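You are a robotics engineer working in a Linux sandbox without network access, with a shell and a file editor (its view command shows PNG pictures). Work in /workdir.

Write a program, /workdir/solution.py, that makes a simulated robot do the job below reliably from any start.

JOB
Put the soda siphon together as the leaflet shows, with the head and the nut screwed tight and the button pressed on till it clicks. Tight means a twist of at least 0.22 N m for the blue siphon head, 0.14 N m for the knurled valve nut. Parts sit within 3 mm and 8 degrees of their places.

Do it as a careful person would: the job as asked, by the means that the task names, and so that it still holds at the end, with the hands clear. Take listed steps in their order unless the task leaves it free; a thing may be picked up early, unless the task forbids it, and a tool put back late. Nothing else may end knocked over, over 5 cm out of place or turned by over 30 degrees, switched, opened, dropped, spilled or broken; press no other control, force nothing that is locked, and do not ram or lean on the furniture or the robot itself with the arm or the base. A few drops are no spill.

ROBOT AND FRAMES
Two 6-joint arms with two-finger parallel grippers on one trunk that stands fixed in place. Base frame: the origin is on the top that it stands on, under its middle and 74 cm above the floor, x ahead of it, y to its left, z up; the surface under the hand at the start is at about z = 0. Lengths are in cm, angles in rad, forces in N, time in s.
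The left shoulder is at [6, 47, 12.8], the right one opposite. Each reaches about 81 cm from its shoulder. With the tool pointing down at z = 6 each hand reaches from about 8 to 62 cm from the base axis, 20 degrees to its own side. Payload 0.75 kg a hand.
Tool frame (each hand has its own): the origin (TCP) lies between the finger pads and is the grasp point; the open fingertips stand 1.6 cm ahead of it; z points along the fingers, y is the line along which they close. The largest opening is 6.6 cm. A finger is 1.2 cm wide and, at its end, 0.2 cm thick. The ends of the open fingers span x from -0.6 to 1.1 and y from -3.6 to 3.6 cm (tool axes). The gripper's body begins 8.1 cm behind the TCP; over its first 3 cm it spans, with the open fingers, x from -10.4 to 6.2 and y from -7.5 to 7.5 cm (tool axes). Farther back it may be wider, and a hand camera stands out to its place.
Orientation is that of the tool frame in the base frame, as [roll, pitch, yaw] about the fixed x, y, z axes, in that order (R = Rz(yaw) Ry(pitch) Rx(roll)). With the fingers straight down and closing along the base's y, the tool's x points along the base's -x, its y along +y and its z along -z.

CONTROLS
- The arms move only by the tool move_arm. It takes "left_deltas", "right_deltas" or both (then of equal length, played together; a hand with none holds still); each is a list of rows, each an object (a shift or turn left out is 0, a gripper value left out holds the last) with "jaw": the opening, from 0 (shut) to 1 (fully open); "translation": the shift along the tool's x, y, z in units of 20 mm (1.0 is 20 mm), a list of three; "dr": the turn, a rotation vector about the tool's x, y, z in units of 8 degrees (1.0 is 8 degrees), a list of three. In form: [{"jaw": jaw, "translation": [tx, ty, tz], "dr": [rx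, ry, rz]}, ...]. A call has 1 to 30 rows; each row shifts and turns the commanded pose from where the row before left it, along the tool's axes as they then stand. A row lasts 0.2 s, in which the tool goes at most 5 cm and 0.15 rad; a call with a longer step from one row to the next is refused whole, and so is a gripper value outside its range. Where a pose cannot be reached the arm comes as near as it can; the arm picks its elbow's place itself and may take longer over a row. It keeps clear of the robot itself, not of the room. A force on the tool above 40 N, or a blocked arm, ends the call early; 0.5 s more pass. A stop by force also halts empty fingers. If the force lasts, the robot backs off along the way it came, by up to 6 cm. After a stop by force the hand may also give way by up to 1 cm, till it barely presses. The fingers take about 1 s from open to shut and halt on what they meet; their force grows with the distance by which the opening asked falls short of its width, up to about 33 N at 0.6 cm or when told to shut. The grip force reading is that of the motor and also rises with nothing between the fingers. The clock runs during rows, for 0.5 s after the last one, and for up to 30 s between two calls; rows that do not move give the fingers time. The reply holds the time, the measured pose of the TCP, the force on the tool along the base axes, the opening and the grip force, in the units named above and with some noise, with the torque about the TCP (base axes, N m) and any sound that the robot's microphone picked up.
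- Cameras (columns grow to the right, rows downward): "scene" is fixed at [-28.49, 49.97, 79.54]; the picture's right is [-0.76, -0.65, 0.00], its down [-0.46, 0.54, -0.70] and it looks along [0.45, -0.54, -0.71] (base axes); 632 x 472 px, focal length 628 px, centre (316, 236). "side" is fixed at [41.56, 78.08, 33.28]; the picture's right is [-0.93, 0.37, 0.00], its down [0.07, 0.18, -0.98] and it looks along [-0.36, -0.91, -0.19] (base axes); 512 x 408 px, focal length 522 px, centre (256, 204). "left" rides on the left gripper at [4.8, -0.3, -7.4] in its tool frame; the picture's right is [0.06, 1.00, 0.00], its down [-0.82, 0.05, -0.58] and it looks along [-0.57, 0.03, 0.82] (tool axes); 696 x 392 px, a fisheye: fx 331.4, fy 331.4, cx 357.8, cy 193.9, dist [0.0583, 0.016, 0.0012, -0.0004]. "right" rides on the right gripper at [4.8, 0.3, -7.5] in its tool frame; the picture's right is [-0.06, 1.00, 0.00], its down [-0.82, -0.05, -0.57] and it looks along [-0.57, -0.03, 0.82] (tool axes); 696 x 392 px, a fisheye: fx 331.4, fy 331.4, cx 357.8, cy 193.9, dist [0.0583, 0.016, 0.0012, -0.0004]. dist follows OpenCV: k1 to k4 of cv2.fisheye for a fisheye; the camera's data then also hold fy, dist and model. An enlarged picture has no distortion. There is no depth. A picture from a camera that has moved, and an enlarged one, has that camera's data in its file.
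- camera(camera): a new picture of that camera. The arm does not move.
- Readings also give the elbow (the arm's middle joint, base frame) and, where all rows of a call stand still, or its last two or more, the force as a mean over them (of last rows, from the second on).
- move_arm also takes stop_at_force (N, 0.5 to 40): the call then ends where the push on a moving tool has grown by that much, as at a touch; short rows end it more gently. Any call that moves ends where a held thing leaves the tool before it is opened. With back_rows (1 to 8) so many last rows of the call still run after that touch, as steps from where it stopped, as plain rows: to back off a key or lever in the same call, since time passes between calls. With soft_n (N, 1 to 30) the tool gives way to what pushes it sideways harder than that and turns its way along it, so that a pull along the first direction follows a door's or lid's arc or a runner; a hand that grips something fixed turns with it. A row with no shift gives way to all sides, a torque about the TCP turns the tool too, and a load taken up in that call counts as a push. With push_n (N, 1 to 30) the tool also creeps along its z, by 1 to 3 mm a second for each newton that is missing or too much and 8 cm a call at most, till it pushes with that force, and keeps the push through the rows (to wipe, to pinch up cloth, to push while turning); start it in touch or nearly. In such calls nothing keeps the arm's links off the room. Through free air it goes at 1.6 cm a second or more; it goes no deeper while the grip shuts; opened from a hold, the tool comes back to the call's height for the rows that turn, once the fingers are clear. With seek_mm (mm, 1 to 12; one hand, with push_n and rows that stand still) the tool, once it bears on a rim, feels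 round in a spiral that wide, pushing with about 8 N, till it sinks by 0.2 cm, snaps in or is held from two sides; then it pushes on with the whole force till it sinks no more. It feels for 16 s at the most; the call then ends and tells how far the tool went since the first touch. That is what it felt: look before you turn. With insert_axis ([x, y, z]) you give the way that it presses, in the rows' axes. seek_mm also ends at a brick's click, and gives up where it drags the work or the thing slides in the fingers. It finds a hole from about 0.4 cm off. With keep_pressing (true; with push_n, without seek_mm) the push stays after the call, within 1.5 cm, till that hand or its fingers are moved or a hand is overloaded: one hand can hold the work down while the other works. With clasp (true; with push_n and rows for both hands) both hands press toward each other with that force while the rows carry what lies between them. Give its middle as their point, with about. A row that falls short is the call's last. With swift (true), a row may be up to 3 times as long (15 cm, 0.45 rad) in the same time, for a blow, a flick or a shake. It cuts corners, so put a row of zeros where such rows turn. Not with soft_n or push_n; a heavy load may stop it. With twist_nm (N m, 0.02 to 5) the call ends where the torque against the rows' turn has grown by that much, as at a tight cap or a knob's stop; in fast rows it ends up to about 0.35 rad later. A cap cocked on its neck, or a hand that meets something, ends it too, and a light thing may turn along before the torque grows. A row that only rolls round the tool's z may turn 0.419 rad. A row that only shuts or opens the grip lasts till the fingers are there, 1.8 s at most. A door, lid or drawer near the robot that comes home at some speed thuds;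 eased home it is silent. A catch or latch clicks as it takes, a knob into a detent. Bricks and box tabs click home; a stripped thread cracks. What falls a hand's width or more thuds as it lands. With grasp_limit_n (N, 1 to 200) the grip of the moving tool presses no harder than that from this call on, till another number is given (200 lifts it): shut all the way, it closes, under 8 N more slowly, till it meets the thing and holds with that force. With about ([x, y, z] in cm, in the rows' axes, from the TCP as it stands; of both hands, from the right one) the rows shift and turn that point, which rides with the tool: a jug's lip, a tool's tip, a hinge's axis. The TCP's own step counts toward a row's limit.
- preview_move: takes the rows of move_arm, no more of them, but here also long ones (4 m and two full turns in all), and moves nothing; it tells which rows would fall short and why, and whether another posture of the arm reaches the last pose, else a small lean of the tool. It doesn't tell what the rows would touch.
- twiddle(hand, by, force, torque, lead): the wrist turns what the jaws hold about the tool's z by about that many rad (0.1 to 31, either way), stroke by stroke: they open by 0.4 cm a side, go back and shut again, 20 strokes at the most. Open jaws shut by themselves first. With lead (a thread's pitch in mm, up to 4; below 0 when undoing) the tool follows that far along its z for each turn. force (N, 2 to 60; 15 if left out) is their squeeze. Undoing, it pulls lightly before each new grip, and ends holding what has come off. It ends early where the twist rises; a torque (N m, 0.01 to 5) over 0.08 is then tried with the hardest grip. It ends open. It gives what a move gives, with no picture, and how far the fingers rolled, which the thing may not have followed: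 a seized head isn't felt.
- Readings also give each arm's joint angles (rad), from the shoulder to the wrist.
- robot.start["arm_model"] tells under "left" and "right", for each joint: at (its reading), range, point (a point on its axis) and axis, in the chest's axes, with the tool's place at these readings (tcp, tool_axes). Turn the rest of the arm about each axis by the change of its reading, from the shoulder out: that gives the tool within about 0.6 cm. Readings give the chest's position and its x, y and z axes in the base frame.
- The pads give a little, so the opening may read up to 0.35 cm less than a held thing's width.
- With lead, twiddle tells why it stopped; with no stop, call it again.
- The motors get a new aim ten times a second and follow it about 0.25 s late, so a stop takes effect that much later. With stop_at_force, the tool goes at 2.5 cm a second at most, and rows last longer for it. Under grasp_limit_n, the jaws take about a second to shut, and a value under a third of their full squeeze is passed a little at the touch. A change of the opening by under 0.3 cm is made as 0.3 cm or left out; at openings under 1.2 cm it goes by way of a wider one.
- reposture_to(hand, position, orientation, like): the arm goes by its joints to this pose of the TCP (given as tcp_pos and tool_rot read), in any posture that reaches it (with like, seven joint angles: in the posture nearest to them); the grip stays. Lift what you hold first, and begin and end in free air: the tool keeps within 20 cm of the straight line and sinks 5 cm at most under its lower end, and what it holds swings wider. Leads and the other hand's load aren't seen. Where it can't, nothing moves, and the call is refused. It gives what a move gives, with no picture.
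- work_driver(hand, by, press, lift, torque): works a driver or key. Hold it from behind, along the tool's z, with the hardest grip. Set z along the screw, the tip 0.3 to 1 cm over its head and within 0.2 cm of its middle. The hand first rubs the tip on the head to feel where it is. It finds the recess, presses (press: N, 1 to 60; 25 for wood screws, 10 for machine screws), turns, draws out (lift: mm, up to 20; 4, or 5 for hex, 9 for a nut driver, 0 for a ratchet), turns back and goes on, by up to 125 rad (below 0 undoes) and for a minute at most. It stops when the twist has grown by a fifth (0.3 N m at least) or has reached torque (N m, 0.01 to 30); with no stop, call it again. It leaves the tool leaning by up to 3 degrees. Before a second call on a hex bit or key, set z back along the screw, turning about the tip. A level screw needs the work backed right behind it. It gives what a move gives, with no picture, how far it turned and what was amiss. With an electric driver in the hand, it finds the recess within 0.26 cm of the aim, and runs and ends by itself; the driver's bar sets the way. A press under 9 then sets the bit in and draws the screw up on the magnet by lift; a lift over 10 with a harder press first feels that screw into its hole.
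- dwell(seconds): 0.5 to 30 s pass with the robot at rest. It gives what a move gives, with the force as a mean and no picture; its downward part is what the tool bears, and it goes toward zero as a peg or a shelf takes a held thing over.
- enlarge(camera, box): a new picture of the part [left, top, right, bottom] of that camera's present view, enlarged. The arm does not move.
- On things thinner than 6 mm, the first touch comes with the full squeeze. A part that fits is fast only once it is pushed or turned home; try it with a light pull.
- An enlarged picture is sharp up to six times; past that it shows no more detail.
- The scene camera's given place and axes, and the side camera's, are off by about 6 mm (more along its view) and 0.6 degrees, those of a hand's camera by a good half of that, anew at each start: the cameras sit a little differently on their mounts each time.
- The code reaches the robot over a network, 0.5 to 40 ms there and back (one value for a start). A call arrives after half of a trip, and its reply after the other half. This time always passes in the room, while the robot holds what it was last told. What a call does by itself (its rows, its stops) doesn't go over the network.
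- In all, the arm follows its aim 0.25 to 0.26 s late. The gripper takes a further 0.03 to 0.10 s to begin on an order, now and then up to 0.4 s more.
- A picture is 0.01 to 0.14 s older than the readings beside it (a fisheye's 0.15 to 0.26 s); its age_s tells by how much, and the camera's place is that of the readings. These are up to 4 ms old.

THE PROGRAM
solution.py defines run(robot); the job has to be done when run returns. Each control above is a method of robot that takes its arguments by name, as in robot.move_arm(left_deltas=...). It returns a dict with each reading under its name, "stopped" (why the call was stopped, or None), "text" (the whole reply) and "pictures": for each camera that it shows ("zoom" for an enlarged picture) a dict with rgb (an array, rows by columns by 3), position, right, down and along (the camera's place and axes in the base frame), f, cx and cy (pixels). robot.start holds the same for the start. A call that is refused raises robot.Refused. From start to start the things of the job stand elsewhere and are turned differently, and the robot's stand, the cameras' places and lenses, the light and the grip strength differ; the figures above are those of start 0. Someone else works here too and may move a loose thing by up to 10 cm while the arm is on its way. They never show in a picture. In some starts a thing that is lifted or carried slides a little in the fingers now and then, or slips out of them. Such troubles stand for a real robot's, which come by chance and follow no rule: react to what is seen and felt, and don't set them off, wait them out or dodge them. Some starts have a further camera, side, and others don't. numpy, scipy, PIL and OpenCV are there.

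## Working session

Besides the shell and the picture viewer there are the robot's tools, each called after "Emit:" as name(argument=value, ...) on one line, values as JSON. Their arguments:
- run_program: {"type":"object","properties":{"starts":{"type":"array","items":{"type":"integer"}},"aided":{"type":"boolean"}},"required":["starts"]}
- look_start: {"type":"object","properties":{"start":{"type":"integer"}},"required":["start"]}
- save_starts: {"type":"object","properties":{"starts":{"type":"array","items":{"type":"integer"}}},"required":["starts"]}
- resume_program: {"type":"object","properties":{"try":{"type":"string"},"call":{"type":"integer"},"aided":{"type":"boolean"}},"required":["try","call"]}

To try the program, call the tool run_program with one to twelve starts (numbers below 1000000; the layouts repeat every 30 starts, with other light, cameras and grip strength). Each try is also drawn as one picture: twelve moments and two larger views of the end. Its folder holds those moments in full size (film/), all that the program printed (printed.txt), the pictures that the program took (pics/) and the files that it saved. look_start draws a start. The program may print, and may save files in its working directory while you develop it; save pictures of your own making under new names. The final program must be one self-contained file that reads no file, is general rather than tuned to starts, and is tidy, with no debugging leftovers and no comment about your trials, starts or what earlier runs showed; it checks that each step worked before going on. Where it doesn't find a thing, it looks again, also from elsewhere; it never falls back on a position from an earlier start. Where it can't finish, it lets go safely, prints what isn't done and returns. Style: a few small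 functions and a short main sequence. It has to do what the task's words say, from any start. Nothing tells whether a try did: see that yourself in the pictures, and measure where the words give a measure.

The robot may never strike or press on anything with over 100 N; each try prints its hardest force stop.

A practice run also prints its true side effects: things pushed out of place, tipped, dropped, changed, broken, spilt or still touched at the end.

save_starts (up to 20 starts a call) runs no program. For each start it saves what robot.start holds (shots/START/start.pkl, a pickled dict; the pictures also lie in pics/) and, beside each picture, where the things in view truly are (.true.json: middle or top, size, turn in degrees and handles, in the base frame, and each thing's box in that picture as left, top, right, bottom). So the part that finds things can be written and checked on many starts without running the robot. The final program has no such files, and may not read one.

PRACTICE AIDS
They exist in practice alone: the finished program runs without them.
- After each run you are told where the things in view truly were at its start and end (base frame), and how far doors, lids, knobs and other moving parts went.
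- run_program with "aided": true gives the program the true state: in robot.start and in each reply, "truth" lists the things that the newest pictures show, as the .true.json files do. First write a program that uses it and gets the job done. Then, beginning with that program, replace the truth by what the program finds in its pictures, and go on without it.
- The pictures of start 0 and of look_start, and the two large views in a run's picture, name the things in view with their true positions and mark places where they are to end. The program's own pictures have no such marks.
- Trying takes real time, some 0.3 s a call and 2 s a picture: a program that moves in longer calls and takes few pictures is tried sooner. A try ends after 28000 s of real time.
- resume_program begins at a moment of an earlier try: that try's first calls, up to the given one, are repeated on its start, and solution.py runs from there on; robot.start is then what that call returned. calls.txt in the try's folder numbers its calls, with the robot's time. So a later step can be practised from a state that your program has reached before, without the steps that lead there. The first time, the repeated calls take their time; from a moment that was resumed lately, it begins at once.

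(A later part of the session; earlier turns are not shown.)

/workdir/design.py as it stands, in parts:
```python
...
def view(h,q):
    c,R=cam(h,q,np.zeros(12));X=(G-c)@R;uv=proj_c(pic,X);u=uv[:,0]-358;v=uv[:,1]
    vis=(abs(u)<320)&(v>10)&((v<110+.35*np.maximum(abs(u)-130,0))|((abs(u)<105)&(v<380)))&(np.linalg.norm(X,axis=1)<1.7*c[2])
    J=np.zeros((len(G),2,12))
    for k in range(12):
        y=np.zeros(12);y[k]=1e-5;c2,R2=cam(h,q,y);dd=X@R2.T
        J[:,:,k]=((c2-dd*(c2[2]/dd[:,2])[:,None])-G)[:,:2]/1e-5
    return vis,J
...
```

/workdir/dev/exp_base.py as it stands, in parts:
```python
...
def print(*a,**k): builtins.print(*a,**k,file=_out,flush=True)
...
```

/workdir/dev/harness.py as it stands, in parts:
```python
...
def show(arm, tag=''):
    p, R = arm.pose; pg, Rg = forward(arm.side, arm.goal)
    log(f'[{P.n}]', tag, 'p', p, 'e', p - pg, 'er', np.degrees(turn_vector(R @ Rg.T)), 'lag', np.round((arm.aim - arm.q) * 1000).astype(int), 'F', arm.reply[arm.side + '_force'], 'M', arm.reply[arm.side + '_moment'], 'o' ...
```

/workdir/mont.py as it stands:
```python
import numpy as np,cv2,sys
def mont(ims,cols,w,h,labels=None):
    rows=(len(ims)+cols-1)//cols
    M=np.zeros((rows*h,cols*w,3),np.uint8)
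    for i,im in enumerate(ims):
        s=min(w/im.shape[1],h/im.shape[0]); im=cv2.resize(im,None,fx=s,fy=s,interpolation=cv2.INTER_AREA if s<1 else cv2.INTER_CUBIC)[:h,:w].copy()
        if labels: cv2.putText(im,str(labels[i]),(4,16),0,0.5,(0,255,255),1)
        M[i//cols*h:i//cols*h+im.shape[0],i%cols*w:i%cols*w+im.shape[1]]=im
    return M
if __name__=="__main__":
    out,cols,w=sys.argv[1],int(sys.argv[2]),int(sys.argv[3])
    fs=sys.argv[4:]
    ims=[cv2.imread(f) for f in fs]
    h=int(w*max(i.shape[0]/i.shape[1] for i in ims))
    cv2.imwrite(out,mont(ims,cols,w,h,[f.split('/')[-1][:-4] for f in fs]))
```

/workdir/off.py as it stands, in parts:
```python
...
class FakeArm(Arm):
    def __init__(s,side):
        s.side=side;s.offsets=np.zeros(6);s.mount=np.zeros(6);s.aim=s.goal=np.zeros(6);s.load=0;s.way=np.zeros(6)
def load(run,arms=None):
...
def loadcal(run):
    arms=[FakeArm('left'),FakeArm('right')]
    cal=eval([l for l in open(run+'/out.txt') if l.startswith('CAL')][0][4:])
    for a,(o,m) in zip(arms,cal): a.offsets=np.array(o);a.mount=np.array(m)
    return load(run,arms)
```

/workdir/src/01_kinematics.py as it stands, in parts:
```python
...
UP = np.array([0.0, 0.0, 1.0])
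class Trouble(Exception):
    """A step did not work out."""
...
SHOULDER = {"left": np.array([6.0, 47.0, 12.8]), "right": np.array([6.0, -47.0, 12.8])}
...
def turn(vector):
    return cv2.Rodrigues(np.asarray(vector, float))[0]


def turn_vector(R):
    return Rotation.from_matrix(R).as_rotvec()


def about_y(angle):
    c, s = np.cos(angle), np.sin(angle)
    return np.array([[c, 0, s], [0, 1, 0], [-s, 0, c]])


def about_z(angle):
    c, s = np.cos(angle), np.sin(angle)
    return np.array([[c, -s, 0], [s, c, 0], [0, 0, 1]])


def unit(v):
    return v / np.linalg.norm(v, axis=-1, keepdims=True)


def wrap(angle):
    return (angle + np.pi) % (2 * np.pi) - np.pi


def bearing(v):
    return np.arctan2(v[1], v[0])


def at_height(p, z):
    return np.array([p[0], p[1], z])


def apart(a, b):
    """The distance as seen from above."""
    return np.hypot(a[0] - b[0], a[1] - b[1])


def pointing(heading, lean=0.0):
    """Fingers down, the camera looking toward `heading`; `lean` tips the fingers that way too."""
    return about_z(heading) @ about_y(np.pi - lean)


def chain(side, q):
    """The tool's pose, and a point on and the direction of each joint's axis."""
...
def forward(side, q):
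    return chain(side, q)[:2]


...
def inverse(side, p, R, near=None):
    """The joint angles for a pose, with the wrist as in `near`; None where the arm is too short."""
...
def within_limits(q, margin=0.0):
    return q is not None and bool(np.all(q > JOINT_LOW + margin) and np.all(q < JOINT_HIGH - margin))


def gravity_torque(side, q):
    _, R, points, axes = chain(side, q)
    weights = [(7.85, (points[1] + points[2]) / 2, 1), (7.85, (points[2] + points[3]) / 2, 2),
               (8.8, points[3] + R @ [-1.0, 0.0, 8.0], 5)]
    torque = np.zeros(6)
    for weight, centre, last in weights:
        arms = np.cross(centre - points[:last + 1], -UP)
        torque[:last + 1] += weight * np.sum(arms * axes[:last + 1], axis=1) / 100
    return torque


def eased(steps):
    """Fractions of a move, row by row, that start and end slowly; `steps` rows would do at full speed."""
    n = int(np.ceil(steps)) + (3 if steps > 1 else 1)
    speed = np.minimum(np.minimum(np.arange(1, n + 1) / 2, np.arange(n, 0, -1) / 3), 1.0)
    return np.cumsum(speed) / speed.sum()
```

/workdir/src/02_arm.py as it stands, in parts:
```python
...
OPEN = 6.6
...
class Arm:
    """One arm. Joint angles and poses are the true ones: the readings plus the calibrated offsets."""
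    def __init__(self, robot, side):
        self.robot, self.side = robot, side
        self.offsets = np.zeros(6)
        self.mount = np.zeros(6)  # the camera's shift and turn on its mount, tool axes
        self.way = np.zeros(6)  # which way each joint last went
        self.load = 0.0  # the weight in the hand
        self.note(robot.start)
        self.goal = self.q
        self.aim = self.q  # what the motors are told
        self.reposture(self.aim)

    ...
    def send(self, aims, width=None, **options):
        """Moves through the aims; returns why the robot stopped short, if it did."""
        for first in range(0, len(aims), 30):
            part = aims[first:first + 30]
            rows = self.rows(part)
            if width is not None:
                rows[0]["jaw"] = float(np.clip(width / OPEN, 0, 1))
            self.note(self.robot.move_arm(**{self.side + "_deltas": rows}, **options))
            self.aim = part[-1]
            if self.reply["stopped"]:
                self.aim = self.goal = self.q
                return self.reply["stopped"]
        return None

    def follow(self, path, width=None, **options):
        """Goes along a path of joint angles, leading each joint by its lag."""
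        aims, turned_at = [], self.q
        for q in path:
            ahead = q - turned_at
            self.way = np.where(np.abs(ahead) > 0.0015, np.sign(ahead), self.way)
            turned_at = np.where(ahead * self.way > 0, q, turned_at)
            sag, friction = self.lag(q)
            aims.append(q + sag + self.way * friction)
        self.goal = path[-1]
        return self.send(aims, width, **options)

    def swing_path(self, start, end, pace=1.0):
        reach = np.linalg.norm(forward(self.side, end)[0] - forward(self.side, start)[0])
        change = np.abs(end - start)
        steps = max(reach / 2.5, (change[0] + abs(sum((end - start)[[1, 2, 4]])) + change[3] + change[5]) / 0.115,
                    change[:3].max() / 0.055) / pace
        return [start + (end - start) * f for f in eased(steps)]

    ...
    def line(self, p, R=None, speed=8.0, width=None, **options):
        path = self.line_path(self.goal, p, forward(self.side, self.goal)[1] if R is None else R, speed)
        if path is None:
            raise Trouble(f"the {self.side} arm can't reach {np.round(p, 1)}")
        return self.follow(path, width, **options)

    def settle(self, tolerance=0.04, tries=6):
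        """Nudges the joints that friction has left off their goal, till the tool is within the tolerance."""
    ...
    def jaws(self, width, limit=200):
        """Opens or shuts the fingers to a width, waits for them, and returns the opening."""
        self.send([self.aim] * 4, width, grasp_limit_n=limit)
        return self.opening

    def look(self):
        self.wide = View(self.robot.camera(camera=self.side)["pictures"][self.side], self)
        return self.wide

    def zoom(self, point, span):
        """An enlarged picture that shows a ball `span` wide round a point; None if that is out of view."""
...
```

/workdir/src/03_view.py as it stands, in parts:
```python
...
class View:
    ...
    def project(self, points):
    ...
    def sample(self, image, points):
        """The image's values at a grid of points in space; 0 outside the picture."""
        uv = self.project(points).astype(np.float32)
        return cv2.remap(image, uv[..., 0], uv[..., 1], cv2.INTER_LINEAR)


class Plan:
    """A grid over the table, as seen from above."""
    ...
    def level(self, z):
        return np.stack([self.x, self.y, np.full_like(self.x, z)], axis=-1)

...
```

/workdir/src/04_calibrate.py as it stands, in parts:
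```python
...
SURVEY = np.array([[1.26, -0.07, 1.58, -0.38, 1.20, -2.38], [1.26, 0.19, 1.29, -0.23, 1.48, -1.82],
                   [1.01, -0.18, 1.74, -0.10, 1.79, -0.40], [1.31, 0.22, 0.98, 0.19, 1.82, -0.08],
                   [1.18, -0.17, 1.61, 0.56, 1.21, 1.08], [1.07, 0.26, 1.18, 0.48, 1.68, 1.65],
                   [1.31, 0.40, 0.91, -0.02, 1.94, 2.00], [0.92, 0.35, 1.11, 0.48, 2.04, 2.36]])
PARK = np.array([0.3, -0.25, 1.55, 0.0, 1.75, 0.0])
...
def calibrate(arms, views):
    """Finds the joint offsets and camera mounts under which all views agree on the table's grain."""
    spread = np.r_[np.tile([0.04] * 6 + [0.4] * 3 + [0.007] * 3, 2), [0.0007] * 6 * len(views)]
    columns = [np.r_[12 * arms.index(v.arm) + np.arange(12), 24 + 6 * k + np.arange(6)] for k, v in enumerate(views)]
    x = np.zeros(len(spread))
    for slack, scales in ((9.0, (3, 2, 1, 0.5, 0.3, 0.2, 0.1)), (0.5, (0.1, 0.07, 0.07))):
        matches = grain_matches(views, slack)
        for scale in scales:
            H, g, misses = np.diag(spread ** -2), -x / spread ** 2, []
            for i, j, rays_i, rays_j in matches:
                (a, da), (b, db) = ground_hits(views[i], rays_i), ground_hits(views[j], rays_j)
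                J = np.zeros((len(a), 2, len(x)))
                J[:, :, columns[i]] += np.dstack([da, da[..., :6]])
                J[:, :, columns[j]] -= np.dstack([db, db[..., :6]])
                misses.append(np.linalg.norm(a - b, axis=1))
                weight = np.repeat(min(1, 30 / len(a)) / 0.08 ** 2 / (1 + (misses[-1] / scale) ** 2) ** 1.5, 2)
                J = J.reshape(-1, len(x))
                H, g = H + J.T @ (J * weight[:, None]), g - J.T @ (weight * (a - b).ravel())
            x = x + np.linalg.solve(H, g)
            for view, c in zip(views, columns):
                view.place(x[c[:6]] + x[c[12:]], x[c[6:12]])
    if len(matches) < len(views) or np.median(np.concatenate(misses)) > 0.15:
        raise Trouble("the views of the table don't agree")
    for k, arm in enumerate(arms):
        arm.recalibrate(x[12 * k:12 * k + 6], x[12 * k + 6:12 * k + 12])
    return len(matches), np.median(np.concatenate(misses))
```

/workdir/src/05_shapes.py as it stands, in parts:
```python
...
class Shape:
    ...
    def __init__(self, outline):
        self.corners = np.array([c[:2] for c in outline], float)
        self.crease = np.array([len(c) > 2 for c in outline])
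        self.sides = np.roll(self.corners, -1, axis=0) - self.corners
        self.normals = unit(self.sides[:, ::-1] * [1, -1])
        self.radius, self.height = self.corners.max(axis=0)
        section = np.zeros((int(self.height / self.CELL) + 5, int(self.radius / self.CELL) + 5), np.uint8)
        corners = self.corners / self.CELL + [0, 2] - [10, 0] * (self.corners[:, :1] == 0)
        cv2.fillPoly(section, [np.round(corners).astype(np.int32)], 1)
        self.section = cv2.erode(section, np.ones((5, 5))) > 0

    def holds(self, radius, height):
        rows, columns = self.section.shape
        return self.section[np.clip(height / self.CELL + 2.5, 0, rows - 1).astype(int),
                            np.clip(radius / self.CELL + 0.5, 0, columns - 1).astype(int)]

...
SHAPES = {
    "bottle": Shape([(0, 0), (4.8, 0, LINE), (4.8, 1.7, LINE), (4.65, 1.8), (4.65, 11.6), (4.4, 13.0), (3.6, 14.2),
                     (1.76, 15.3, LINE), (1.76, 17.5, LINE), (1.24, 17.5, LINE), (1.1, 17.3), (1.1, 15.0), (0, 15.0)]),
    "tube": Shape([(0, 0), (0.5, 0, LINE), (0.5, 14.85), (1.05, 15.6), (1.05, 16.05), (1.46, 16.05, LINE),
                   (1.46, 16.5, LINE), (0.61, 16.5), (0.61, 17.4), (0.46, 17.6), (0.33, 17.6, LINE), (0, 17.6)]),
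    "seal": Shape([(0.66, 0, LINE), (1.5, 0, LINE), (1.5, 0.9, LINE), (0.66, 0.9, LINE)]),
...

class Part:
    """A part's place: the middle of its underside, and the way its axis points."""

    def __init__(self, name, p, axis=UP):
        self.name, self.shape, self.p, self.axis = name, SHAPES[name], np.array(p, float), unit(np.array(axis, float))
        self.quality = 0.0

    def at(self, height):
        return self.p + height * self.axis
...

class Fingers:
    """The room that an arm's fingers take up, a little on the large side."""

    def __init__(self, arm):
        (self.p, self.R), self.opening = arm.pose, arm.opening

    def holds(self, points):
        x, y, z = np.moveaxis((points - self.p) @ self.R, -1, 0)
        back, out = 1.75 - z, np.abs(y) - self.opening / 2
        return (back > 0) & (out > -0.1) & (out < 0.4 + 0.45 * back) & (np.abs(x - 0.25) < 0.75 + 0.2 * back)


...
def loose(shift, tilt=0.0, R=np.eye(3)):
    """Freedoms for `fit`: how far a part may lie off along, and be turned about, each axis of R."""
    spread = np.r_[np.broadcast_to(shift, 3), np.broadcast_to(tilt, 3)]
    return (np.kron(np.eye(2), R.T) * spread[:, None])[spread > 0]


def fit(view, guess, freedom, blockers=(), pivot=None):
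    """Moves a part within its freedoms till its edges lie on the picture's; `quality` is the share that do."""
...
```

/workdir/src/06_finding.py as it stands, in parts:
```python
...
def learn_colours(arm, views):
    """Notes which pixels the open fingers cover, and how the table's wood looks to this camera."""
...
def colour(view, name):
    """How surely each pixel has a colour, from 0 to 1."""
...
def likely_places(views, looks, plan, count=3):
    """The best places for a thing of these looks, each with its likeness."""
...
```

View /workdir/v/a.jpg

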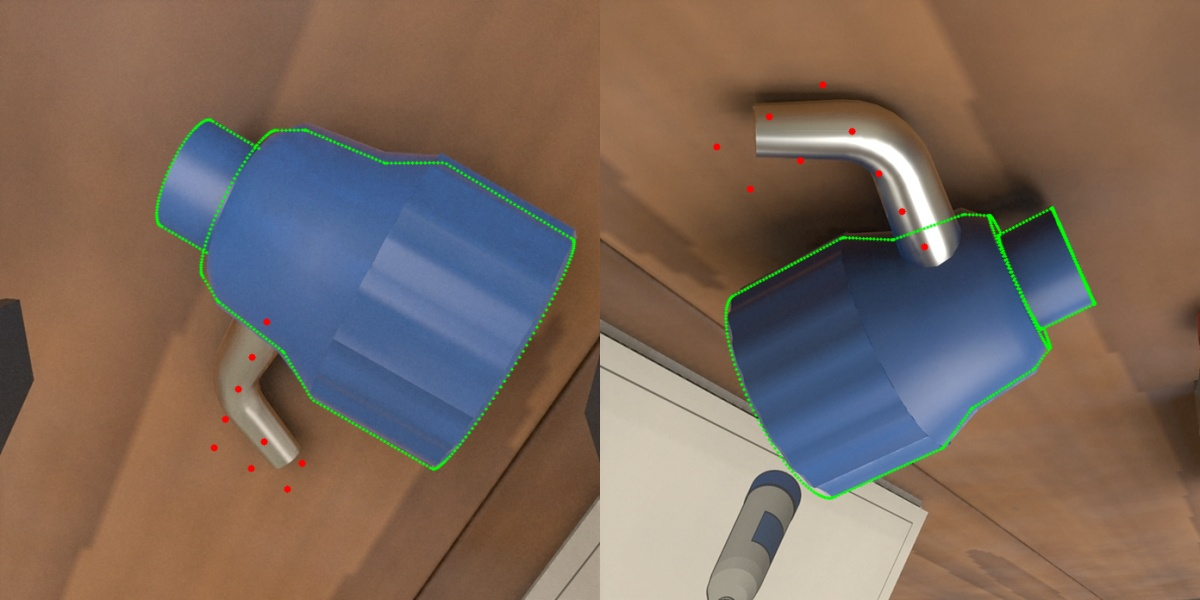

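```bash
cd /workdir; python3 - <<'E'
s=open('src/01_kinematics.py').read()
s=s.replace('''def gravity_torque(''','''def posture(side, p, R):
    """The joint angles for a pose, if it is comfortably within reach and the wrist is well bent."""
    q = inverse(side, p, R)
    return q if within_limits(q, 0.04) and q[4] > 0.3 and q[2] > 0.6 else None


def stance(side, p, R):
    """A pose with the fingers closing level, as bearing and distance from the shoulder, height, swivel and lean."""
    out, heading = p - SHOULDER[side], bearing(R[:, 1]) - np.pi / 2
    lean = np.arctan2(R[:2, 2] @ [np.cos(heading), np.sin(heading)], -R[2, 2])
    return np.array([bearing(out), np.hypot(out[0], out[1]), p[2], wrap(heading - bearing(out)), lean])


def stance_pose(side, numbers):
    direction, distance, z, swivel, lean = numbers
    return at_height(SHOULDER[side], z) + distance * about_z(direction)[:, 0], pointing(direction + swivel, lean)


def gravity_torque(''')
open('src/01_kinematics.py','w').write(s)

s=open('src/05_shapes.py').read()
a=s.index('class Part:'); b=s.index('class Fingers:')
s=s[:a]+'''SPOUT = np.array([(2.6, 4.4), (3.8, 4.4), (4.6, 3.7), (5.3, 2.5)])  # its middle line: radius, height on the head


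class Part:
    """A part's place: the middle of its underside, and the way its axis points. `layers` names the part itself
    and what has been fitted onto it, with their heights; `spout` is the way the head's spout points."""

    def __init__(self, name, p, axis=UP, layers=None, spout=None):
        self.name, self.p, self.axis = name, np.array(p, float), unit(np.array(axis, float))
        self.layers, self.spout, self.quality = dict(layers or {name: 0.0}), spout, 0.0
        self.shape = SHAPES[name]

    def at(self, height):
        return self.p + height * self.axis

    @property
    def height(self):
        return max(level + SHAPES[name].height for name, level in self.layers.items())

    @property
    def middle(self):
        return self.at(self.height / 2)

    @property
    def top(self):
        return self.at(self.height)

    @property
    def tilt(self):
        return np.arccos(np.clip(self.axis[2], -1, 1))

    @property
    def lowest(self):
        return self.p[2] + (self.shape.corners @ [-np.sin(self.tilt), self.axis[2]]).min()

    def moved(self, R, shift):
        return Part(self.name, R @ self.p + shift, R @ self.axis, self.layers,
                    None if self.spout is None else R @ self.spout)

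    def polar(self, points):
        offset = points - self.p
        height = offset @ self.axis
        return np.sqrt(np.maximum(np.sum(offset ** 2, axis=-1) - height ** 2, 0)), height

    def holds(self, points):
        radius, height = self.polar(points)
        return np.any([SHAPES[name].holds(radius, height - level) for name, level in self.layers.items()], axis=0)

    def spout_line(self, way):
        return self.at(self.layers["head"] + SPOUT[:, 1:]) + SPOUT[:, :1] * way

    def balls(self):
        """Balls (x, y, z, radius) that enclose the part."""
        balls = [[*self.at(level + z), r] for name, level in self.layers.items() for z, r in SHAPES[name].balls]
        if "head" in self.layers:
            ways = circle(self.axis, 10) if self.spout is None else [self.spout]
            balls += [[*point, 1.0] for way in ways for point in self.spout_line(way)[1:]]
        return np.array(balls)

    def edges(self, view, blockers):
        """The part's edges that the view can show: points and their directions."""
        R = np.array([*circle(self.axis, 4)[:2], self.axis]).T
        layers = [(SHAPES[name].edges((view.c - self.at(level)) @ R, 0.07), level) for name, level in self.layers.items()]
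        points = np.vstack([self.at(level) + points @ R.T for (points, _), level in layers])
        ways = np.vstack([ways @ R.T for (_, ways), _ in layers])
        uv = view.project(points)
        shown = np.all((uv > 6) & (uv < np.array(view.rgb.shape[1::-1]) - 7), axis=1)
        points, ways = points[shown], ways[shown]
        sight = points[:, None] + unit(view.c - points)[:, None] * np.geomspace(0.06, 14, 80)[:, None]
        hidden = np.any([thing.holds(sight).any(axis=1) for thing in (self, *blockers)], axis=0)
        return points[~hidden], ways[~hidden]


'''+s[b:]
s=s.replace('''        self.section = cv2.erode(section, np.ones((5, 5))) > 0
''','''        self.section = cv2.erode(section, np.ones((5, 5))) > 0
        slices = np.array_split(section[2:-2], int(np.ceil(self.height / 1.5)))
        half = self.height / len(slices) / 2
        self.balls = [((2 * k + 1) * half, np.hypot(half, np.nonzero(rows)[1].max() * self.CELL))
                      for k, rows in enumerate(slices)]
''')
open('src/05_shapes.py','w').write(s)
s=open('src/01_kinematics.py').read()
s=s.replace('''def pointing(''','''def circle(axis, count):
    """Directions evenly spread round an axis."""
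    across = unit(np.cross(axis, [0.3, 0.5, 0.1]))
    return np.array([turn(axis * angle) @ across for angle in np.arange(count) * 2 * np.pi / count])


def pointing(''')
open('src/01_kinematics.py','w').write(s)
E
cat > src/07_routes.py <<'E'
# ---------------------------------------------------------------- keeping clear of things

def balls_along(start, end, radius, spacing=2.5):
    points = np.linspace(start, end, int(np.linalg.norm(np.subtract(end, start)) / spacing) + 2)
    return np.c_[points, np.full(len(points), radius)]


MAST = np.vstack([[0, 0, 2.5, 5.7], [0, 0, 6.5, 4.5], balls_along((0, 0, 8), (-14, 0, 50), 2.5)])
PLINTHS = np.array([[p[0], p[1], z, 6.8] for p in SHOULDER.values() for z in (3.0, 10.0)])
FINGER_BOXES = np.array([[(-0.6, -0.7, 0.0), (1.0, 0.7, 1.6)], [(-1.5, -2.0, -2.5), (1.9, 2.0, 0.0)],
                         [(-2.7, -3.5, -8.1), (2.7, 3.5, -2.5)]])  # tool frame, with the fingers shut
BODY_BOXES = np.array([[(-4, -7.5, -11.5), (4, 7.5, -8.1)], [(-4, -4, -23), (4, 4, -8.1)],
                       [(0, -1.7, -9.5), (6.4, 1.7, -6.2)], [(-10.4, -3, -14), (0, 3, -8.1)],
                       [(-13, -3, -15), (0, 3, -10.5)]])
HAND_BOXES = np.vstack([FINGER_BOXES + np.array([[0, -OPEN / 2, 0], [0, OPEN / 2, 0]]), BODY_BOXES])
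HAND_MIDDLES, HAND_HALVES = HAND_BOXES.mean(axis=1), np.diff(HAND_BOXES, axis=1)[:, 0] / 2


def arm_balls(arm):
    p, R, joints, _ = chain(arm.side, arm.q)
    return np.vstack([balls_along(joints[1], joints[2], 5, 4), balls_along(joints[2], joints[3], 5, 4),
                      balls_along(joints[3], p, 5, 4), [*(p + R @ [-2, 0, -11]), 11]])


def leaflet_balls(views):
    """Balls over what hides the wood at the table's far and near side, taken to slope up like the leaflet."""
    plan = Plan(1.0, (-22, -42), (58, 42))
    seen, wood = sum(view.sample(np.dstack([view.arm.unhidden, view.arm.unhidden * colour(view, "wood")]),
                                 plan.level(0.0)) for view in views).transpose(2, 0, 1)
    covered = ndimage.binary_opening(wood < 0.2 * seen + 0.01, np.ones((14, 4)), border_value=1)
    depth = np.cumsum(covered & (plan.x > 24), axis=1) + np.cumsum((covered & (plan.x < -6))[:, ::-1], axis=1)[:, ::-1]
    height = np.minimum(1.4 * ndimage.maximum_filter(depth, (3, 1)), 28)
    tops = np.stack([plan.x, plan.y, height - 1.5], axis=-1)[::2][height[::2] > 0]
    tops = tops[np.abs(tops[:, 0] - 15) < 40]
    return np.c_[tops, np.full(len(tops), 1.2)]


def segment_distance(points, start, end):
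    along = np.clip((points - start) @ (end - start) / np.sum((end - start) ** 2), 0, 1)
    return np.linalg.norm(points - start - along[:, None] * (end - start), axis=1)


def clearance(arm, q, balls, held=None):
    """The least gap from the arm, and the part in its hand, to the balls, the table and the wall."""
    if q is None:
        return -np.inf
    p, R, joints, _ = chain(arm.side, q)
    balls = balls[np.linalg.norm(balls[:, :3] - (p + joints[3]) / 2, axis=1) < 32]
    local = (balls[:, :3] - p) @ R
    gaps = np.linalg.norm(np.maximum(np.abs(local[:, None] - HAND_MIDDLES) - HAND_HALVES, 0), axis=-1).min(axis=1)
    gaps = np.minimum(gaps, segment_distance(balls[:, :3], joints[2], joints[3]) - 4)
    if held is not None:
        radius, height = held.polar(local)
        widest = 6.0 if held.name == "head" else held.shape.radius
        beyond = np.maximum([radius - widest, np.abs(height - held.height / 2) - held.height / 2], 0)
        gaps = np.minimum(gaps, np.hypot(*beyond) + 0.7)
    table = (p[2] + HAND_MIDDLES @ R[2] - HAND_HALVES @ np.abs(R[2]))[2:].min()
    wall = arm.wall - max(abs(joints[2, 1]) + 3, abs(joints[3, 1]) + 7, abs(p[1]) + 10)
    return min((gaps - balls[:, 3]).min(initial=9), table, wall)


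def leg(side, start, end, speed):
    """Joint angles, row by row, from one stance to another; None if the joints don't allow it."""
    change = end - start
    length = np.linalg.norm([change[0] * max(start[1], end[1]), change[1], change[2]])
    path = []
    for f in eased(max(length / (0.2 * speed), np.hypot(change[0] + change[3], change[4]) / 0.12)):
        q = inverse(side, *stance_pose(side, start + change * f))
        if not within_limits(q) or q[4] < 0.2 or path and np.abs(q - path[-1]).max() > 0.4:
            return None
        path.append(q)
    return path


def raised(side, numbers, z):
    """The stance at least z high, drawn in as far as that needs."""
    numbers = np.array([*numbers[:2], max(z, numbers[2]), *numbers[3:]])
    while numbers[1] > 15 and posture(side, *stance_pose(side, numbers)) is None:
        numbers[1] -= 2
    return numbers


def detours(side, start, end):
    """Lists of stances to pass on the way, the more direct ones first."""
    random = np.random.default_rng(0)
    yield []
    for z in np.arange(min(start[2], end[2]) + 3, 44, 3):
        up, over = raised(side, start, z), raised(side, end, z)
        yield from ([raised(side, (start + end) / 2, z)], [up], [over], [up, over])
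        for _ in range(12):
            aside = raised(side, start + (end - start) * random.random(5) + random.normal(0, [0.2, 8, 0, 0, 0]), z)
            yield from ([aside], [up, aside, over])


def route(arm, p, R, balls, speed):
    """Joint angles, row by row, that take the tool to a pose and keep clear of the balls."""
    side = arm.side
    start, end = stance(side, *forward(side, arm.goal)), stance(side, p, R)
    ends = [clearance(arm, q, balls, arm.held) for q in (arm.goal, inverse(side, p, R))]
    for margin in (2.0, 1.0, 0.3):
        for stops in detours(side, start, end):
            stops = [start, *stops, end]
            legs = [leg(side, a, b, speed) for a, b in zip(stops, stops[1:]) if np.abs(a - b).max() > 1e-6]
            if None in legs:
                continue
            path = sum(legs, [])
            needs = np.minimum(margin, np.minimum(ends[0] - 0.2 + 0.15 * np.arange(len(path)),
                                                  ends[1] - 0.2 + 0.15 * np.arange(len(path))[::-1]))
            if all(clearance(arm, q, balls, arm.held) > need for q, need in zip(path, needs)):
                return path
    raise Trouble(f"the {side} arm has no clear way to {np.round(p, 1)}")
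E
python3 - <<'E'
s=open('/workdir/src/02_arm.py').read()
s=s.replace('''        self.load = 0.0  # the weight in the hand
''','''        self.held = None  # the part in the hand, in the tool's frame
        self.load = 0.0  # the downward force on the hand
        self.wall = 54.5  # how far out to its side the arm may go
''')
s=s.replace('''        """Moves through the aims; returns why the robot stopped short, if it did."""
''','''        """Moves through the aims, a row each, or more where a row would be too long."""
        steps, aims = zip([self.aim, *aims], aims), []
        for a, b in steps:
            (p0, R0), (p1, R1) = forward(self.side, a - self.offsets), forward(self.side, b - self.offsets)
            count = int(max(np.linalg.norm(p1 - p0) / 4.5, np.linalg.norm(turn_vector(R0.T @ R1)) / 0.144)) + 1
            aims.extend(np.linspace(a, b, count + 1)[1:])
''')
s=s.replace('''                self.aim = self.goal = self.q
                return self.reply["stopped"]
        return None
''','''                self.aim = self.goal = self.q
                raise Trouble(f"the {self.side} arm was stopped: {self.reply['stopped']}")
''')
s=s.replace("return self.send(aims, width, **options)","self.send(aims, width, **options)").replace("        return self.follow(path, width, **options)","        self.follow(path, width, **options)")
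open('/workdir/src/02_arm.py','w').write(s)
s=open('/workdir/off.py').read()
s=s.replace("s.load=0;","s.load=0;s.held=None;s.wall=54.5;")
open('/workdir/off.py','w').write(s)
E
python3 - <<'E'
from off import *
ims=[]
for run in sorted(glob.glob('runs/012_*')):
  arms,views,truth=loadcal(run)
  for k in (0,1): learn_colours(arms[k],views[8*k:8*k+8])
  B=leaflet_balls(views); im=np.zeros((160,168,3),np.uint8)
  for x,y,z,r in B: cv2.rectangle(im,(int((42-y)*2)-2,int((58-x)*2)-1),(int((42-y)*2)+1,int((58-x)*2)),(int(60+z*7),)*3,-1)
  t=truth.get('leaflet')
  if t:
    c=np.array(t['centre']);R=about_z(np.radians(t['yaw']));P=c+np.array([[-21,-9.65,0],[21,-9.65,0],[21,9.65,0],[-21,9.65,0]])@R.T
    cv2.polylines(im,[np.int32(np.c_[(42-P[:,1])*2,(58-P[:,0])*2])],True,(0,0,255))
  ims.append(im); print(len(B),end=' ')
cv2.imwrite('v/a.jpg',mont(ims,6,200,190))
E
```

```text
804 776 732 854 750 940 740 708 780 903 827 1052 
```

View /workdir/v/a.jpg

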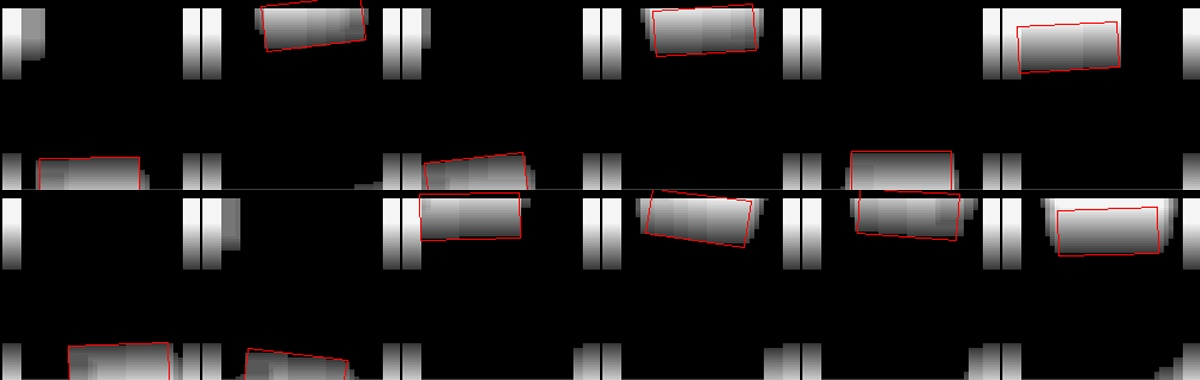

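```bash
cd /workdir; sed -i 's/np.ones((14, 4)), border_value=1)/np.ones((14, 4)))/' src/07_routes.py
cat > src/08_handling.py <<'E'
# ---------------------------------------------------------------- looking, picking up and putting down

GRIP_HEIGHT = {"bottle": 16.2, "tube": 17.2, "seal": 0.72, "head": 1.35, "pin": 3.7, "nut": 0.95, "button": 0.95}
GRIP_WIDTH = {"bottle": 3.5, "tube": 1.2, "seal": 3.0, "head": 4.8, "pin": 0.6, "nut": 3.1, "button": 2.6}
GRIP_FORCE = {"seal": 8}
PADS = np.array([0.2, 0.0, 1.0])  # where a part is gripped, tool frame
IN_BLOCK = {"tube": 0.4, "pin": 4.0}  # heights at which these stand in their block
LYING = {"head": (1.83, 3.1), "nut": (1.57, 1.56), "button": (1.57, 1.3)}  # tilt, and height of the underside's middle
GOOD_FIT = 0.45


class Bench:
    """The two arms, and what is known of the things on the table."""

    def __init__(self, robot):
        self.arms = [Arm(robot, side) for side in SHOULDER]
        self.main, self.helper = self.arms
        self.fixtures = np.vstack([MAST, PLINTHS])
        self.parts = {}

    def other(self, arm):
        return self.arms[1 - self.arms.index(arm)]

    def balls(self, without=None):
        return np.vstack([self.fixtures] + [part.balls() for name, part in self.parts.items() if name != without])

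    def park(self, arm):
        if np.abs(arm.goal - PARK).max() > 0.01:
            arm.follow(route(arm, *forward(arm.side, PARK), np.vstack([self.balls(), arm_balls(self.other(arm))]), 14))

    def travel(self, arm, p, R, speed=14):
        self.park(self.other(arm))
        arm.follow(route(arm, p, R, np.vstack([self.balls(), arm_balls(self.other(arm))]), speed) or [arm.goal])
        arm.send([arm.aim])


def survey(bench):
    """Looks the table over from high up with both hands: calibrates them, and finds all things roughly."""
    views = []
    for arm in bench.arms:
        arm.follow(arm.swing_path(arm.goal, PARK))
    for arm in bench.arms:
        for q in SURVEY:
            arm.follow(arm.swing_path(arm.goal, q))
            arm.send([arm.aim])
            views.append(arm.look())
        arm.follow(arm.swing_path(arm.goal, PARK))
        learn_colours(arm, views[-len(SURVEY):])
    calibrate(bench.arms, views)
    spot_parts(bench, views, LOOKS)
    tube, pin = bench.parts["tube"].p, bench.parts["pin"].p
    bench.fixtures = np.vstack([MAST, PLINTHS, leaflet_balls(views), balls_along(at_height(tube, 2), at_height(pin, 2), 3.4)])
    bench.main, bench.helper = sorted(bench.arms, key=lambda arm: apart(SHOULDER[arm.side], tube))
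    bench.main.wall = np.inf


def spot_parts(bench, views, names):
    """Notes the likeliest place of each of these parts, where none of the others stands."""
    found = []
    for name in names:
        places = [place for place, _ in likely_places(views, LOOKS[name], Plan(0.5, (-10, -42), (46, 42)), 4)
                  if all(apart(place, part.p) > part.shape.radius + SHAPES[name].radius for part in found)]
        if not places:
            raise Trouble(f"the {name} is not to be seen")
        bench.parts[name] = Part(name, at_height(places[0], IN_BLOCK.get(name, 0.0)))
        found.append(bench.parts[name])


def resting_poses(part, place):
    """The ways in which a part may stand or lie at a place."""
    name = part.name
    yield Part(name, at_height(place, IN_BLOCK.get(name, 0.0)), layers=part.layers)
    if name in ("nut", "button"):
        yield Part(name, at_height(place, part.height), -UP)
    if name in LYING:
        tilt, z = LYING[name]
        for heading in np.arange(12) * np.pi / 6:
            axis = about_z(heading) @ about_y(tilt) @ UP
            yield Part(name, at_height(place - 0.42 * part.height * axis, z), axis)


def focus(part):
    """The point to enlarge round, and how widely."""
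    if part.name in ("bottle", "tube"):
        return part.at(part.height - 2), 7.0
    return part.middle, 2.5 + 1.3 * max(part.height, 2 * part.shape.radius)


def refit(view, part, blockers, shift=0.5, swivel=0.1):
    """Fits a part that rests somewhere near where it is thought to."""
    lying = 0.5 < part.tilt < 2.6
    return fit(view, part, loose([shift, shift, 0.15], [0.02, 0.02, swivel] if lying else 0.0), blockers)


def find_spout(view, part):
    """The way the head's spout points: that in which the picture is the most like steel."""
    ways = circle(part.axis, 72)
    lines = np.array([part.spout_line(way) for way in ways])
    steel = view.sample(colour(view, "pale") * view.arm.unhidden, lines).mean(axis=1) * (lines[..., 2].min(axis=1) > 0)
    return ways[np.argmax(ndimage.gaussian_filter1d(steel, 1.5, mode="wrap"))]


def viewpoints(bench, point):
    """Poses from which a hand looks down on a point from a little way off, the easier ones first."""
    options, balls = [], bench.balls()
    for arm, swivel, lean, distance in itertools.product(bench.arms, np.arange(-3, 4) * 0.8, (0, -0.4, 0.4), (11, 16)):
        R = pointing(bearing(point - SHOULDER[arm.side]) + swivel, lean)
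        p = point - R @ [-0.2 * distance, 0, distance]
        sight = segment_distance(balls[:, :3], p + R @ [4.8, 0, -7.4], point) - balls[:, 3]
        hidden = (sight < 1.5) & (np.hypot(*(balls[:, :2] - point[:2]).T) > 5)
        if arm.held is None and not hidden.any() and clearance(arm, posture(arm.side, p, R), balls) > 2:
            effort = abs(swivel) / 2 + 2 * abs(lean) + distance / 10 + max(apart(point, SHOULDER[arm.side]) - 45, 0) / 5
            options.append((effort + 0.5 * (arm is bench.helper), arm, p, R))
    return [option[1:] for option in sorted(options, key=lambda option: option[0])]


def find(bench, name):
    """Looks closely at where a part was last seen, and round about; notes how it stands or lies there."""
    known = bench.parts[name]
    for arm, p, R in viewpoints(bench, focus(known)[0])[:9:4]:
        bench.travel(arm, p, R)
        wide = arm.look()
        near = Plan(0.4, known.middle[:2] - 14, known.middle[:2] + 14)
        others = [Fingers(arm)] + [part for part in bench.parts.values() if part is not known]
        places = [place for place, likeness in likely_places([wide], LOOKS[name], near, 2) if likeness > 0.03]
        for place in [known.middle] + places:
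            guesses = list(resting_poses(known, place))
            view = arm.zoom(*focus(guesses[0]))
            if view is None:
                continue
            part = max((refit(view, guess, others, 0.7, 0.2) for guess in guesses), key=lambda part: part.quality)
            log("find", name, P.n, place, part.p, part.axis, round(part.quality, 2), terr(part))
            if part.quality > GOOD_FIT:
                if name == "head":
                    part.spout = find_spout(wide, part)
                bench.parts[name] = part
                return part
    raise Trouble(f"the {name} is not where it was")


def grip_pose(part, heading, lean):
    R = pointing(heading, lean)
    point = part.at(GRIP_HEIGHT[part.name])
    if part.tilt < 0.5:
        point = point + 0.6 * (np.cos(lean) + abs(np.sin(lean)) - 1) * UP
    return point - R @ PADS, R


def standoff(part):
    """From how far back along the fingers a part is approached."""
    return 8.5 if part.name == "head" else 5.0


def best_heading(bench, arm, part, lean):
    """The heading in which the arm best takes a part at this lean; None if there is no room for any."""
    outward, balls, options = bearing(part.p - SHOULDER[arm.side]), bench.balls(without=part.name), []
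    if part.tilt < 0.5:
        headings = [heading for heading in outward + np.arange(-7, 8) * 0.35
                    if part.spout is None or abs(pointing(heading)[:, 1] @ part.spout) < 0.4]
    else:
        headings = [bearing(part.axis) + turn for turn in (0, np.pi) if lean * np.cos(turn) <= 0]
    for heading in headings:
        p, R = grip_pose(part, heading, lean)
        gap = min(clearance(arm, posture(arm.side, p + shift, R), balls)
                  for shift in (0, 3 * UP, -standoff(part) / 2 * R[:, 2], -standoff(part) * R[:, 2]))
        if gap > 0.6:
            options.append((min(gap, 2.5) - 0.3 * abs(wrap(heading - outward)), heading))
    return max(options)[1] if options else None


def in_hand(part, p, R):
    return part.moved(R.T, -R.T @ p)


def upright_lean(held):
    """The lean of the tool at which the part in it is upright."""
    return np.arctan2(-held.axis[0], -held.axis[2])


def pick(bench, arm, name, heading, lean):
    part = bench.parts[name]
    p, R = grip_pose(part, heading, lean)
    bench.travel(arm, p - standoff(part) * R[:, 2], R)
    seen = refit(arm.zoom(*focus(part)), part, [Fingers(arm)], 0.4)
    log("pick", name, P.n, arm.side, round(heading, 2), lean, seen.p, seen.p - part.p, round(seen.quality, 2), terr(seen))
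    if seen.quality < GOOD_FIT:
        raise Trouble(f"the {name} is no longer where it was")
    p, R = grip_pose(seen, heading + (wrap(bearing(seen.axis) - bearing(part.axis)) if part.tilt > 0.5 else 0), lean)
    arm.line(p - (standoff(part) - 2) * R[:, 2], R)
    arm.line(p, R, speed=4)
    arm.settle(0.12, 3)
    show(arm, "at grip")
    held = in_hand(seen, *arm.pose)
    if abs(arm.jaws(0, GRIP_FORCE.get(name, 200)) - GRIP_WIDTH[name]) > 0.45:
        raise Trouble(f"the fingers missed the {name}")
    show(arm, "gripped")
    arm.held = held.moved(np.eye(3), [0, -held.at(GRIP_HEIGHT[name])[1], 0])
    arm.load = 5.5 if name == "bottle" else 0.0
    del bench.parts[name]
    arm.line(p + (6.5 if name == "tube" else 3.0) * UP, speed=4)
    show(arm, "lifted")


def let_go(arm):
    arm.load, arm.held = 0.0, None
    arm.jaws(OPEN)


def put(bench, arm, p, R):
    held = arm.held
    bench.travel(arm, p + 3 * UP, R, speed=10)
    arm.line(p + 0.5 * UP, speed=4)
    arm.load = 0.0
    arm.line(p - 0.15 * UP, speed=3)
    show(arm, "put")
    part = held.moved(*arm.pose[::-1])
    let_go(arm)
    bench.parts[held.name] = part if part.tilt > 0.5 else Part(part.name, at_height(part.p, 0), UP, part.layers, part.spout)
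    arm.line(p - standoff(held) * R[:, 2])


def spot_faults(bench, name, spots):
    """How ill each spot suits a part: by crowding, and by lying off the main arm's best range."""
    balls = bench.balls(without=name)
    gaps = (np.linalg.norm(spots[:, None, :2] - balls[:, :2], axis=-1) - balls[:, 3] + (balls[:, 2:3] - balls[:, 3:] > 6).T * 3)
    room, reach = gaps.min(axis=1), np.linalg.norm((spots - SHOULDER[bench.main.side])[:, :2], axis=1)
    faults = np.maximum(11 - room, 0) + np.maximum(np.abs(reach - 34) - 3, 0)
    faults += np.maximum(18 - np.hypot(spots[:, 0] + 3, spots[:, 1]), 0)
    return np.where(room > (6.5 if name in ("bottle", "head") else 4.0), faults, faults + 100)


def best_move(bench, part):
    """The best way to set a part down elsewhere, upright if that can be: its faults, the arm, grip and last pose."""
    spots = Plan(1.5, (2, -36), (28, 37)).level(0.0).reshape(-1, 3)
    faults, balls = spot_faults(bench, part.name, spots), bench.balls(without=part.name)
    best = (np.inf,)
    for arm, lean in itertools.product(bench.arms, (0, 0.3, -0.3, 0.55, -0.55) if part.tilt < 0.5 else (0.92, -0.72, 0, 0.4, -0.4)):
        heading = best_heading(bench, arm, part, lean)
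        if heading is None:
            continue
        held = in_hand(part, *grip_pose(part, heading, lean))
        end_lean = np.clip(upright_lean(held), -0.72, 0.92)
        lying = abs(end_lean - upright_lean(held)) > 0.25
        reach = np.linalg.norm((spots - SHOULDER[arm.side])[:, :2], axis=1)
        costs = faults + 1.5 * np.maximum(reach - 46, 0) + 0.03 * np.linalg.norm(spots - part.p, axis=1)
        costs += 30 * lying + 3 * abs(lean)
        for k in np.argsort(costs)[:60]:
            if costs[k] >= best[0]:
                break
            for swivel in sorted(np.arange(-5, 6) * 0.5, key=abs):
                R = pointing(bearing(spots[k] - SHOULDER[arm.side]) + swivel, lean if lying else end_lean)
                turned = held.moved(R, 0)
                p = at_height(spots[k] - turned.middle, -turned.lowest)
                if min(clearance(arm, posture(arm.side, p + shift, R), balls)
                       for shift in (0, 3 * UP, -standoff(part) * R[:, 2])) > 1:
                    best = costs[k], faults[k], arm, (heading, lean), (p, R)
                    break
    if len(best) == 1:
        raise Trouble(f"neither arm has room to move the {part.name}")
    return best[1:]


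def place_bottle(bench):
    """Stands the bottle where the main arm can work on it from above, with room all round."""
    for _ in range(4):
        bottle = find(bench, "bottle")
        faults, arm, grip, pose = best_move(bench, bottle)
        log("bottle faults", spot_faults(bench, "bottle", bottle.p[None]), faults, arm.side, grip, pose[0])
        if spot_faults(bench, "bottle", bottle.p[None])[0] < faults + 1.5:
            return
        pick(bench, arm, "bottle", *grip)
        put(bench, arm, *pose)
    raise Trouble("the bottle can't be brought to the main arm")


def fetch(bench, name):
    """Takes a part from above with the main arm, after setting it upright and within reach where needed."""
    for _ in range(5):
        part = find(bench, name)
        heading = best_heading(bench, bench.main, part, 0) if part.tilt < 0.5 else None
        if heading is not None:
            return pick(bench, bench.main, name, heading, 0)
        _, arm, grip, pose = best_move(bench, part)
        log("move", name, arm.side, grip, pose[0], stance(arm.side, *pose))
        pick(bench, arm, name, *grip)
        put(bench, arm, *pose)
    raise Trouble(f"the {name} can't be brought to the main arm")


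E
cat > dev/common.py <<'E'
import base64, zlib
def T(name): return np.array(P.truth[name]['centre'],float)
def terr(part):
    t=P.truth.get(part.name)
    if t is None: return ''
    c=np.array(t['centre'],float)
    return 'terr %s tilt %s'%(part.at(part.shape.height/2)-c,t['tilt'])
def checkpoint(bench,tag):
    st=dict(parts={k:(p.name,p.p,p.axis,p.layers,p.spout) for k,p in bench.parts.items()},fixtures=np.float32(bench.fixtures),main=bench.arms.index(bench.main),
      arms=[dict(offsets=a.offsets,mount=a.mount,way=a.way,load=a.load,wall=a.wall,goal=a.goal,aim=a.aim,wood=a.wood,unhidden=np.uint8(a.unhidden),
         held=None if a.held is None else (a.held.name,a.held.p,a.held.axis,a.held.layers,a.held.spout)) for a in bench.arms],extra={k:v for k,v in bench.__dict__.items() if k not in('arms','main','helper','fixtures','parts')})
    n=P.n+globals().get('N0',0)
    open(f'ck_{tag}.txt','w').write(f'N0={n}\nCK='+repr(base64.b64encode(zlib.compress(pickle.dumps(st))).decode())+'\n')
    log('CHECKPOINT',tag,'call',n,'t',P.t)
def restore(robot):
    st=pickle.loads(zlib.decompress(base64.b64decode(CK)))
    rp=Arm.reposture; Arm.reposture=lambda s,aim:None
    b=Bench(robot); Arm.reposture=rp
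    b.parts={k:Part(*v) for k,v in st['parts'].items()}; b.fixtures=np.float64(st['fixtures']); b.main=b.arms[st['main']]; b.helper=b.other(b.main); b.__dict__.update(st['extra'])
    for a,d in zip(b.arms,st['arms']):
        a.__dict__.update(d); a.unhidden=np.float32(a.unhidden); a.held=None if d['held'] is None else Part(*d['held']); a.look()
    return b
E
sed -i 's/    return len(matches), np.median(np.concatenate(misses))//' src/04_calibrate.py
cat > t7.py <<'E'
# offline planning test
from off import *
def log(*a): print(*a)
for run in sorted(glob.glob('runs/012_*')):
  arms,views,truth=loadcal(run)
  for k in (0,1): learn_colours(arms[k],views[8*k:8*k+8])
  b=Bench.__new__(Bench); b.arms=arms; b.parts={}; spot_parts(b,views,LOOKS)
  tube,pin=b.parts['tube'].p,b.parts['pin'].p
  b.fixtures=np.vstack([MAST, PLINTHS, leaflet_balls(views), balls_along(at_height(tube, 2), at_height(pin, 2), 3.4)])
  b.main,b.helper=sorted(b.arms, key=lambda arm: apart(SHOULDER[arm.side], tube)); b.main.wall=np.inf
  ax=about_z(np.radians(truth['head']['yaw']-92))@about_y(1.83)@UP
  b.parts['head']=Part('head',at_height(b.parts['head'].p-2.8*ax,3.1),ax,spout=unit(np.cross(UP,ax)))
  t0=time.time();s=run[-2:]
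  def do(name,arm,grip,pose):
      part=b.parts[name]; gp=grip_pose(part,*grip); held=in_hand(part,*gp)
      arm.goal=PARK; route(arm,gp[0]-standoff(part)*gp[1][:,2],gp[1],b.balls(),14)
      del b.parts[name]; arm.goal=inverse(arm.side,gp[0]+3*UP,gp[1]); arm.held=held
      path=route(arm,pose[0]+3*UP,pose[1],b.balls(),10); arm.held=None
      zmax=max(held.moved(*forward(arm.side,q)[::-1]).lowest for q in path)
      part=held.moved(pose[1],pose[0]); b.parts[name]=part if part.tilt>.5 else Part(name,at_height(part.p,0),UP,None,part.spout)
      return f" {name[:4]}:{'M' if arm is b.main else 'H'}{grip[1]:.1f}>({part.p[0]:.0f},{part.p[1]:.0f}){'L' if part.tilt>.5 else ''}z{zmax:.0f}"
  try:
    for _ in range(4):
      f,arm,grip,pose=best_move(b,b.parts['bottle']); cur=spot_faults(b,'bottle',b.parts['bottle'].p[None])[0]
      if cur<f+1.5: break
      s+=do('bottle',arm,grip,pose)
    s+=' f%.1f r%.0f'%(cur,apart(b.parts['bottle'].p,SHOULDER[b.main.side]))
    for name in ('tube','seal','head','pin','nut','button'):
      for _ in range(4):
        part=b.parts[name]
        if not viewpoints(b,focus(part)[0]): s+=' NOVIEW'
        if part.tilt<.5 and best_heading(b,b.main,part,0) is not None: break
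        s+=do(name,*best_move(b,part)[1:])
      else: s+=' FAIL'
      b.parts['bottle'].layers[name]={'tube':1.45,'seal':17.95,'head':15.8,'pin':20,'nut':21.3,'button':23.5}[name]; del b.parts[name]
  except Trouble as e: s+=' '+str(e)
  print(s,'| %.0fs'%(time.time()-t0),flush=True)
E
python3 t7.py
```

```text
32 bott:M0.0>(16,-12)z3 f0.0 r36 neither arm has room to move the seal | 0s
33 bott:M0.3>(5,16)z6 f0.5 r31 head:H0.0>(18,2)Lz6 head:M0.0>(25,36)Lz6 head:M-0.7>(27,35)z3 nut:H0.0>(17,-2)z3 butt:H0.3>(17,-1)z3 | 1s
35 bott:H0.3>(28,6)z3 bott:M0.3>(28,-26)z3 f0.9 r30 head:H-0.7>(16,-4)z3 butt:H0.0>(17,2)z3 | 1sTraceback (most recent call last):
  File "/workdir/t7.py", line 33, in <module>
    s+=do(name,*best_move(b,part)[1:])
       ~~^^^^^^^^^^^^^^^^^^^^^^^^^^^^^
  File "/workdir/t7.py", line 19, in do
    zmax=max(held.moved(*forward(arm.side,q)[::-1]).lowest for q in path)
ValueError: max() iterable argument is empty
```

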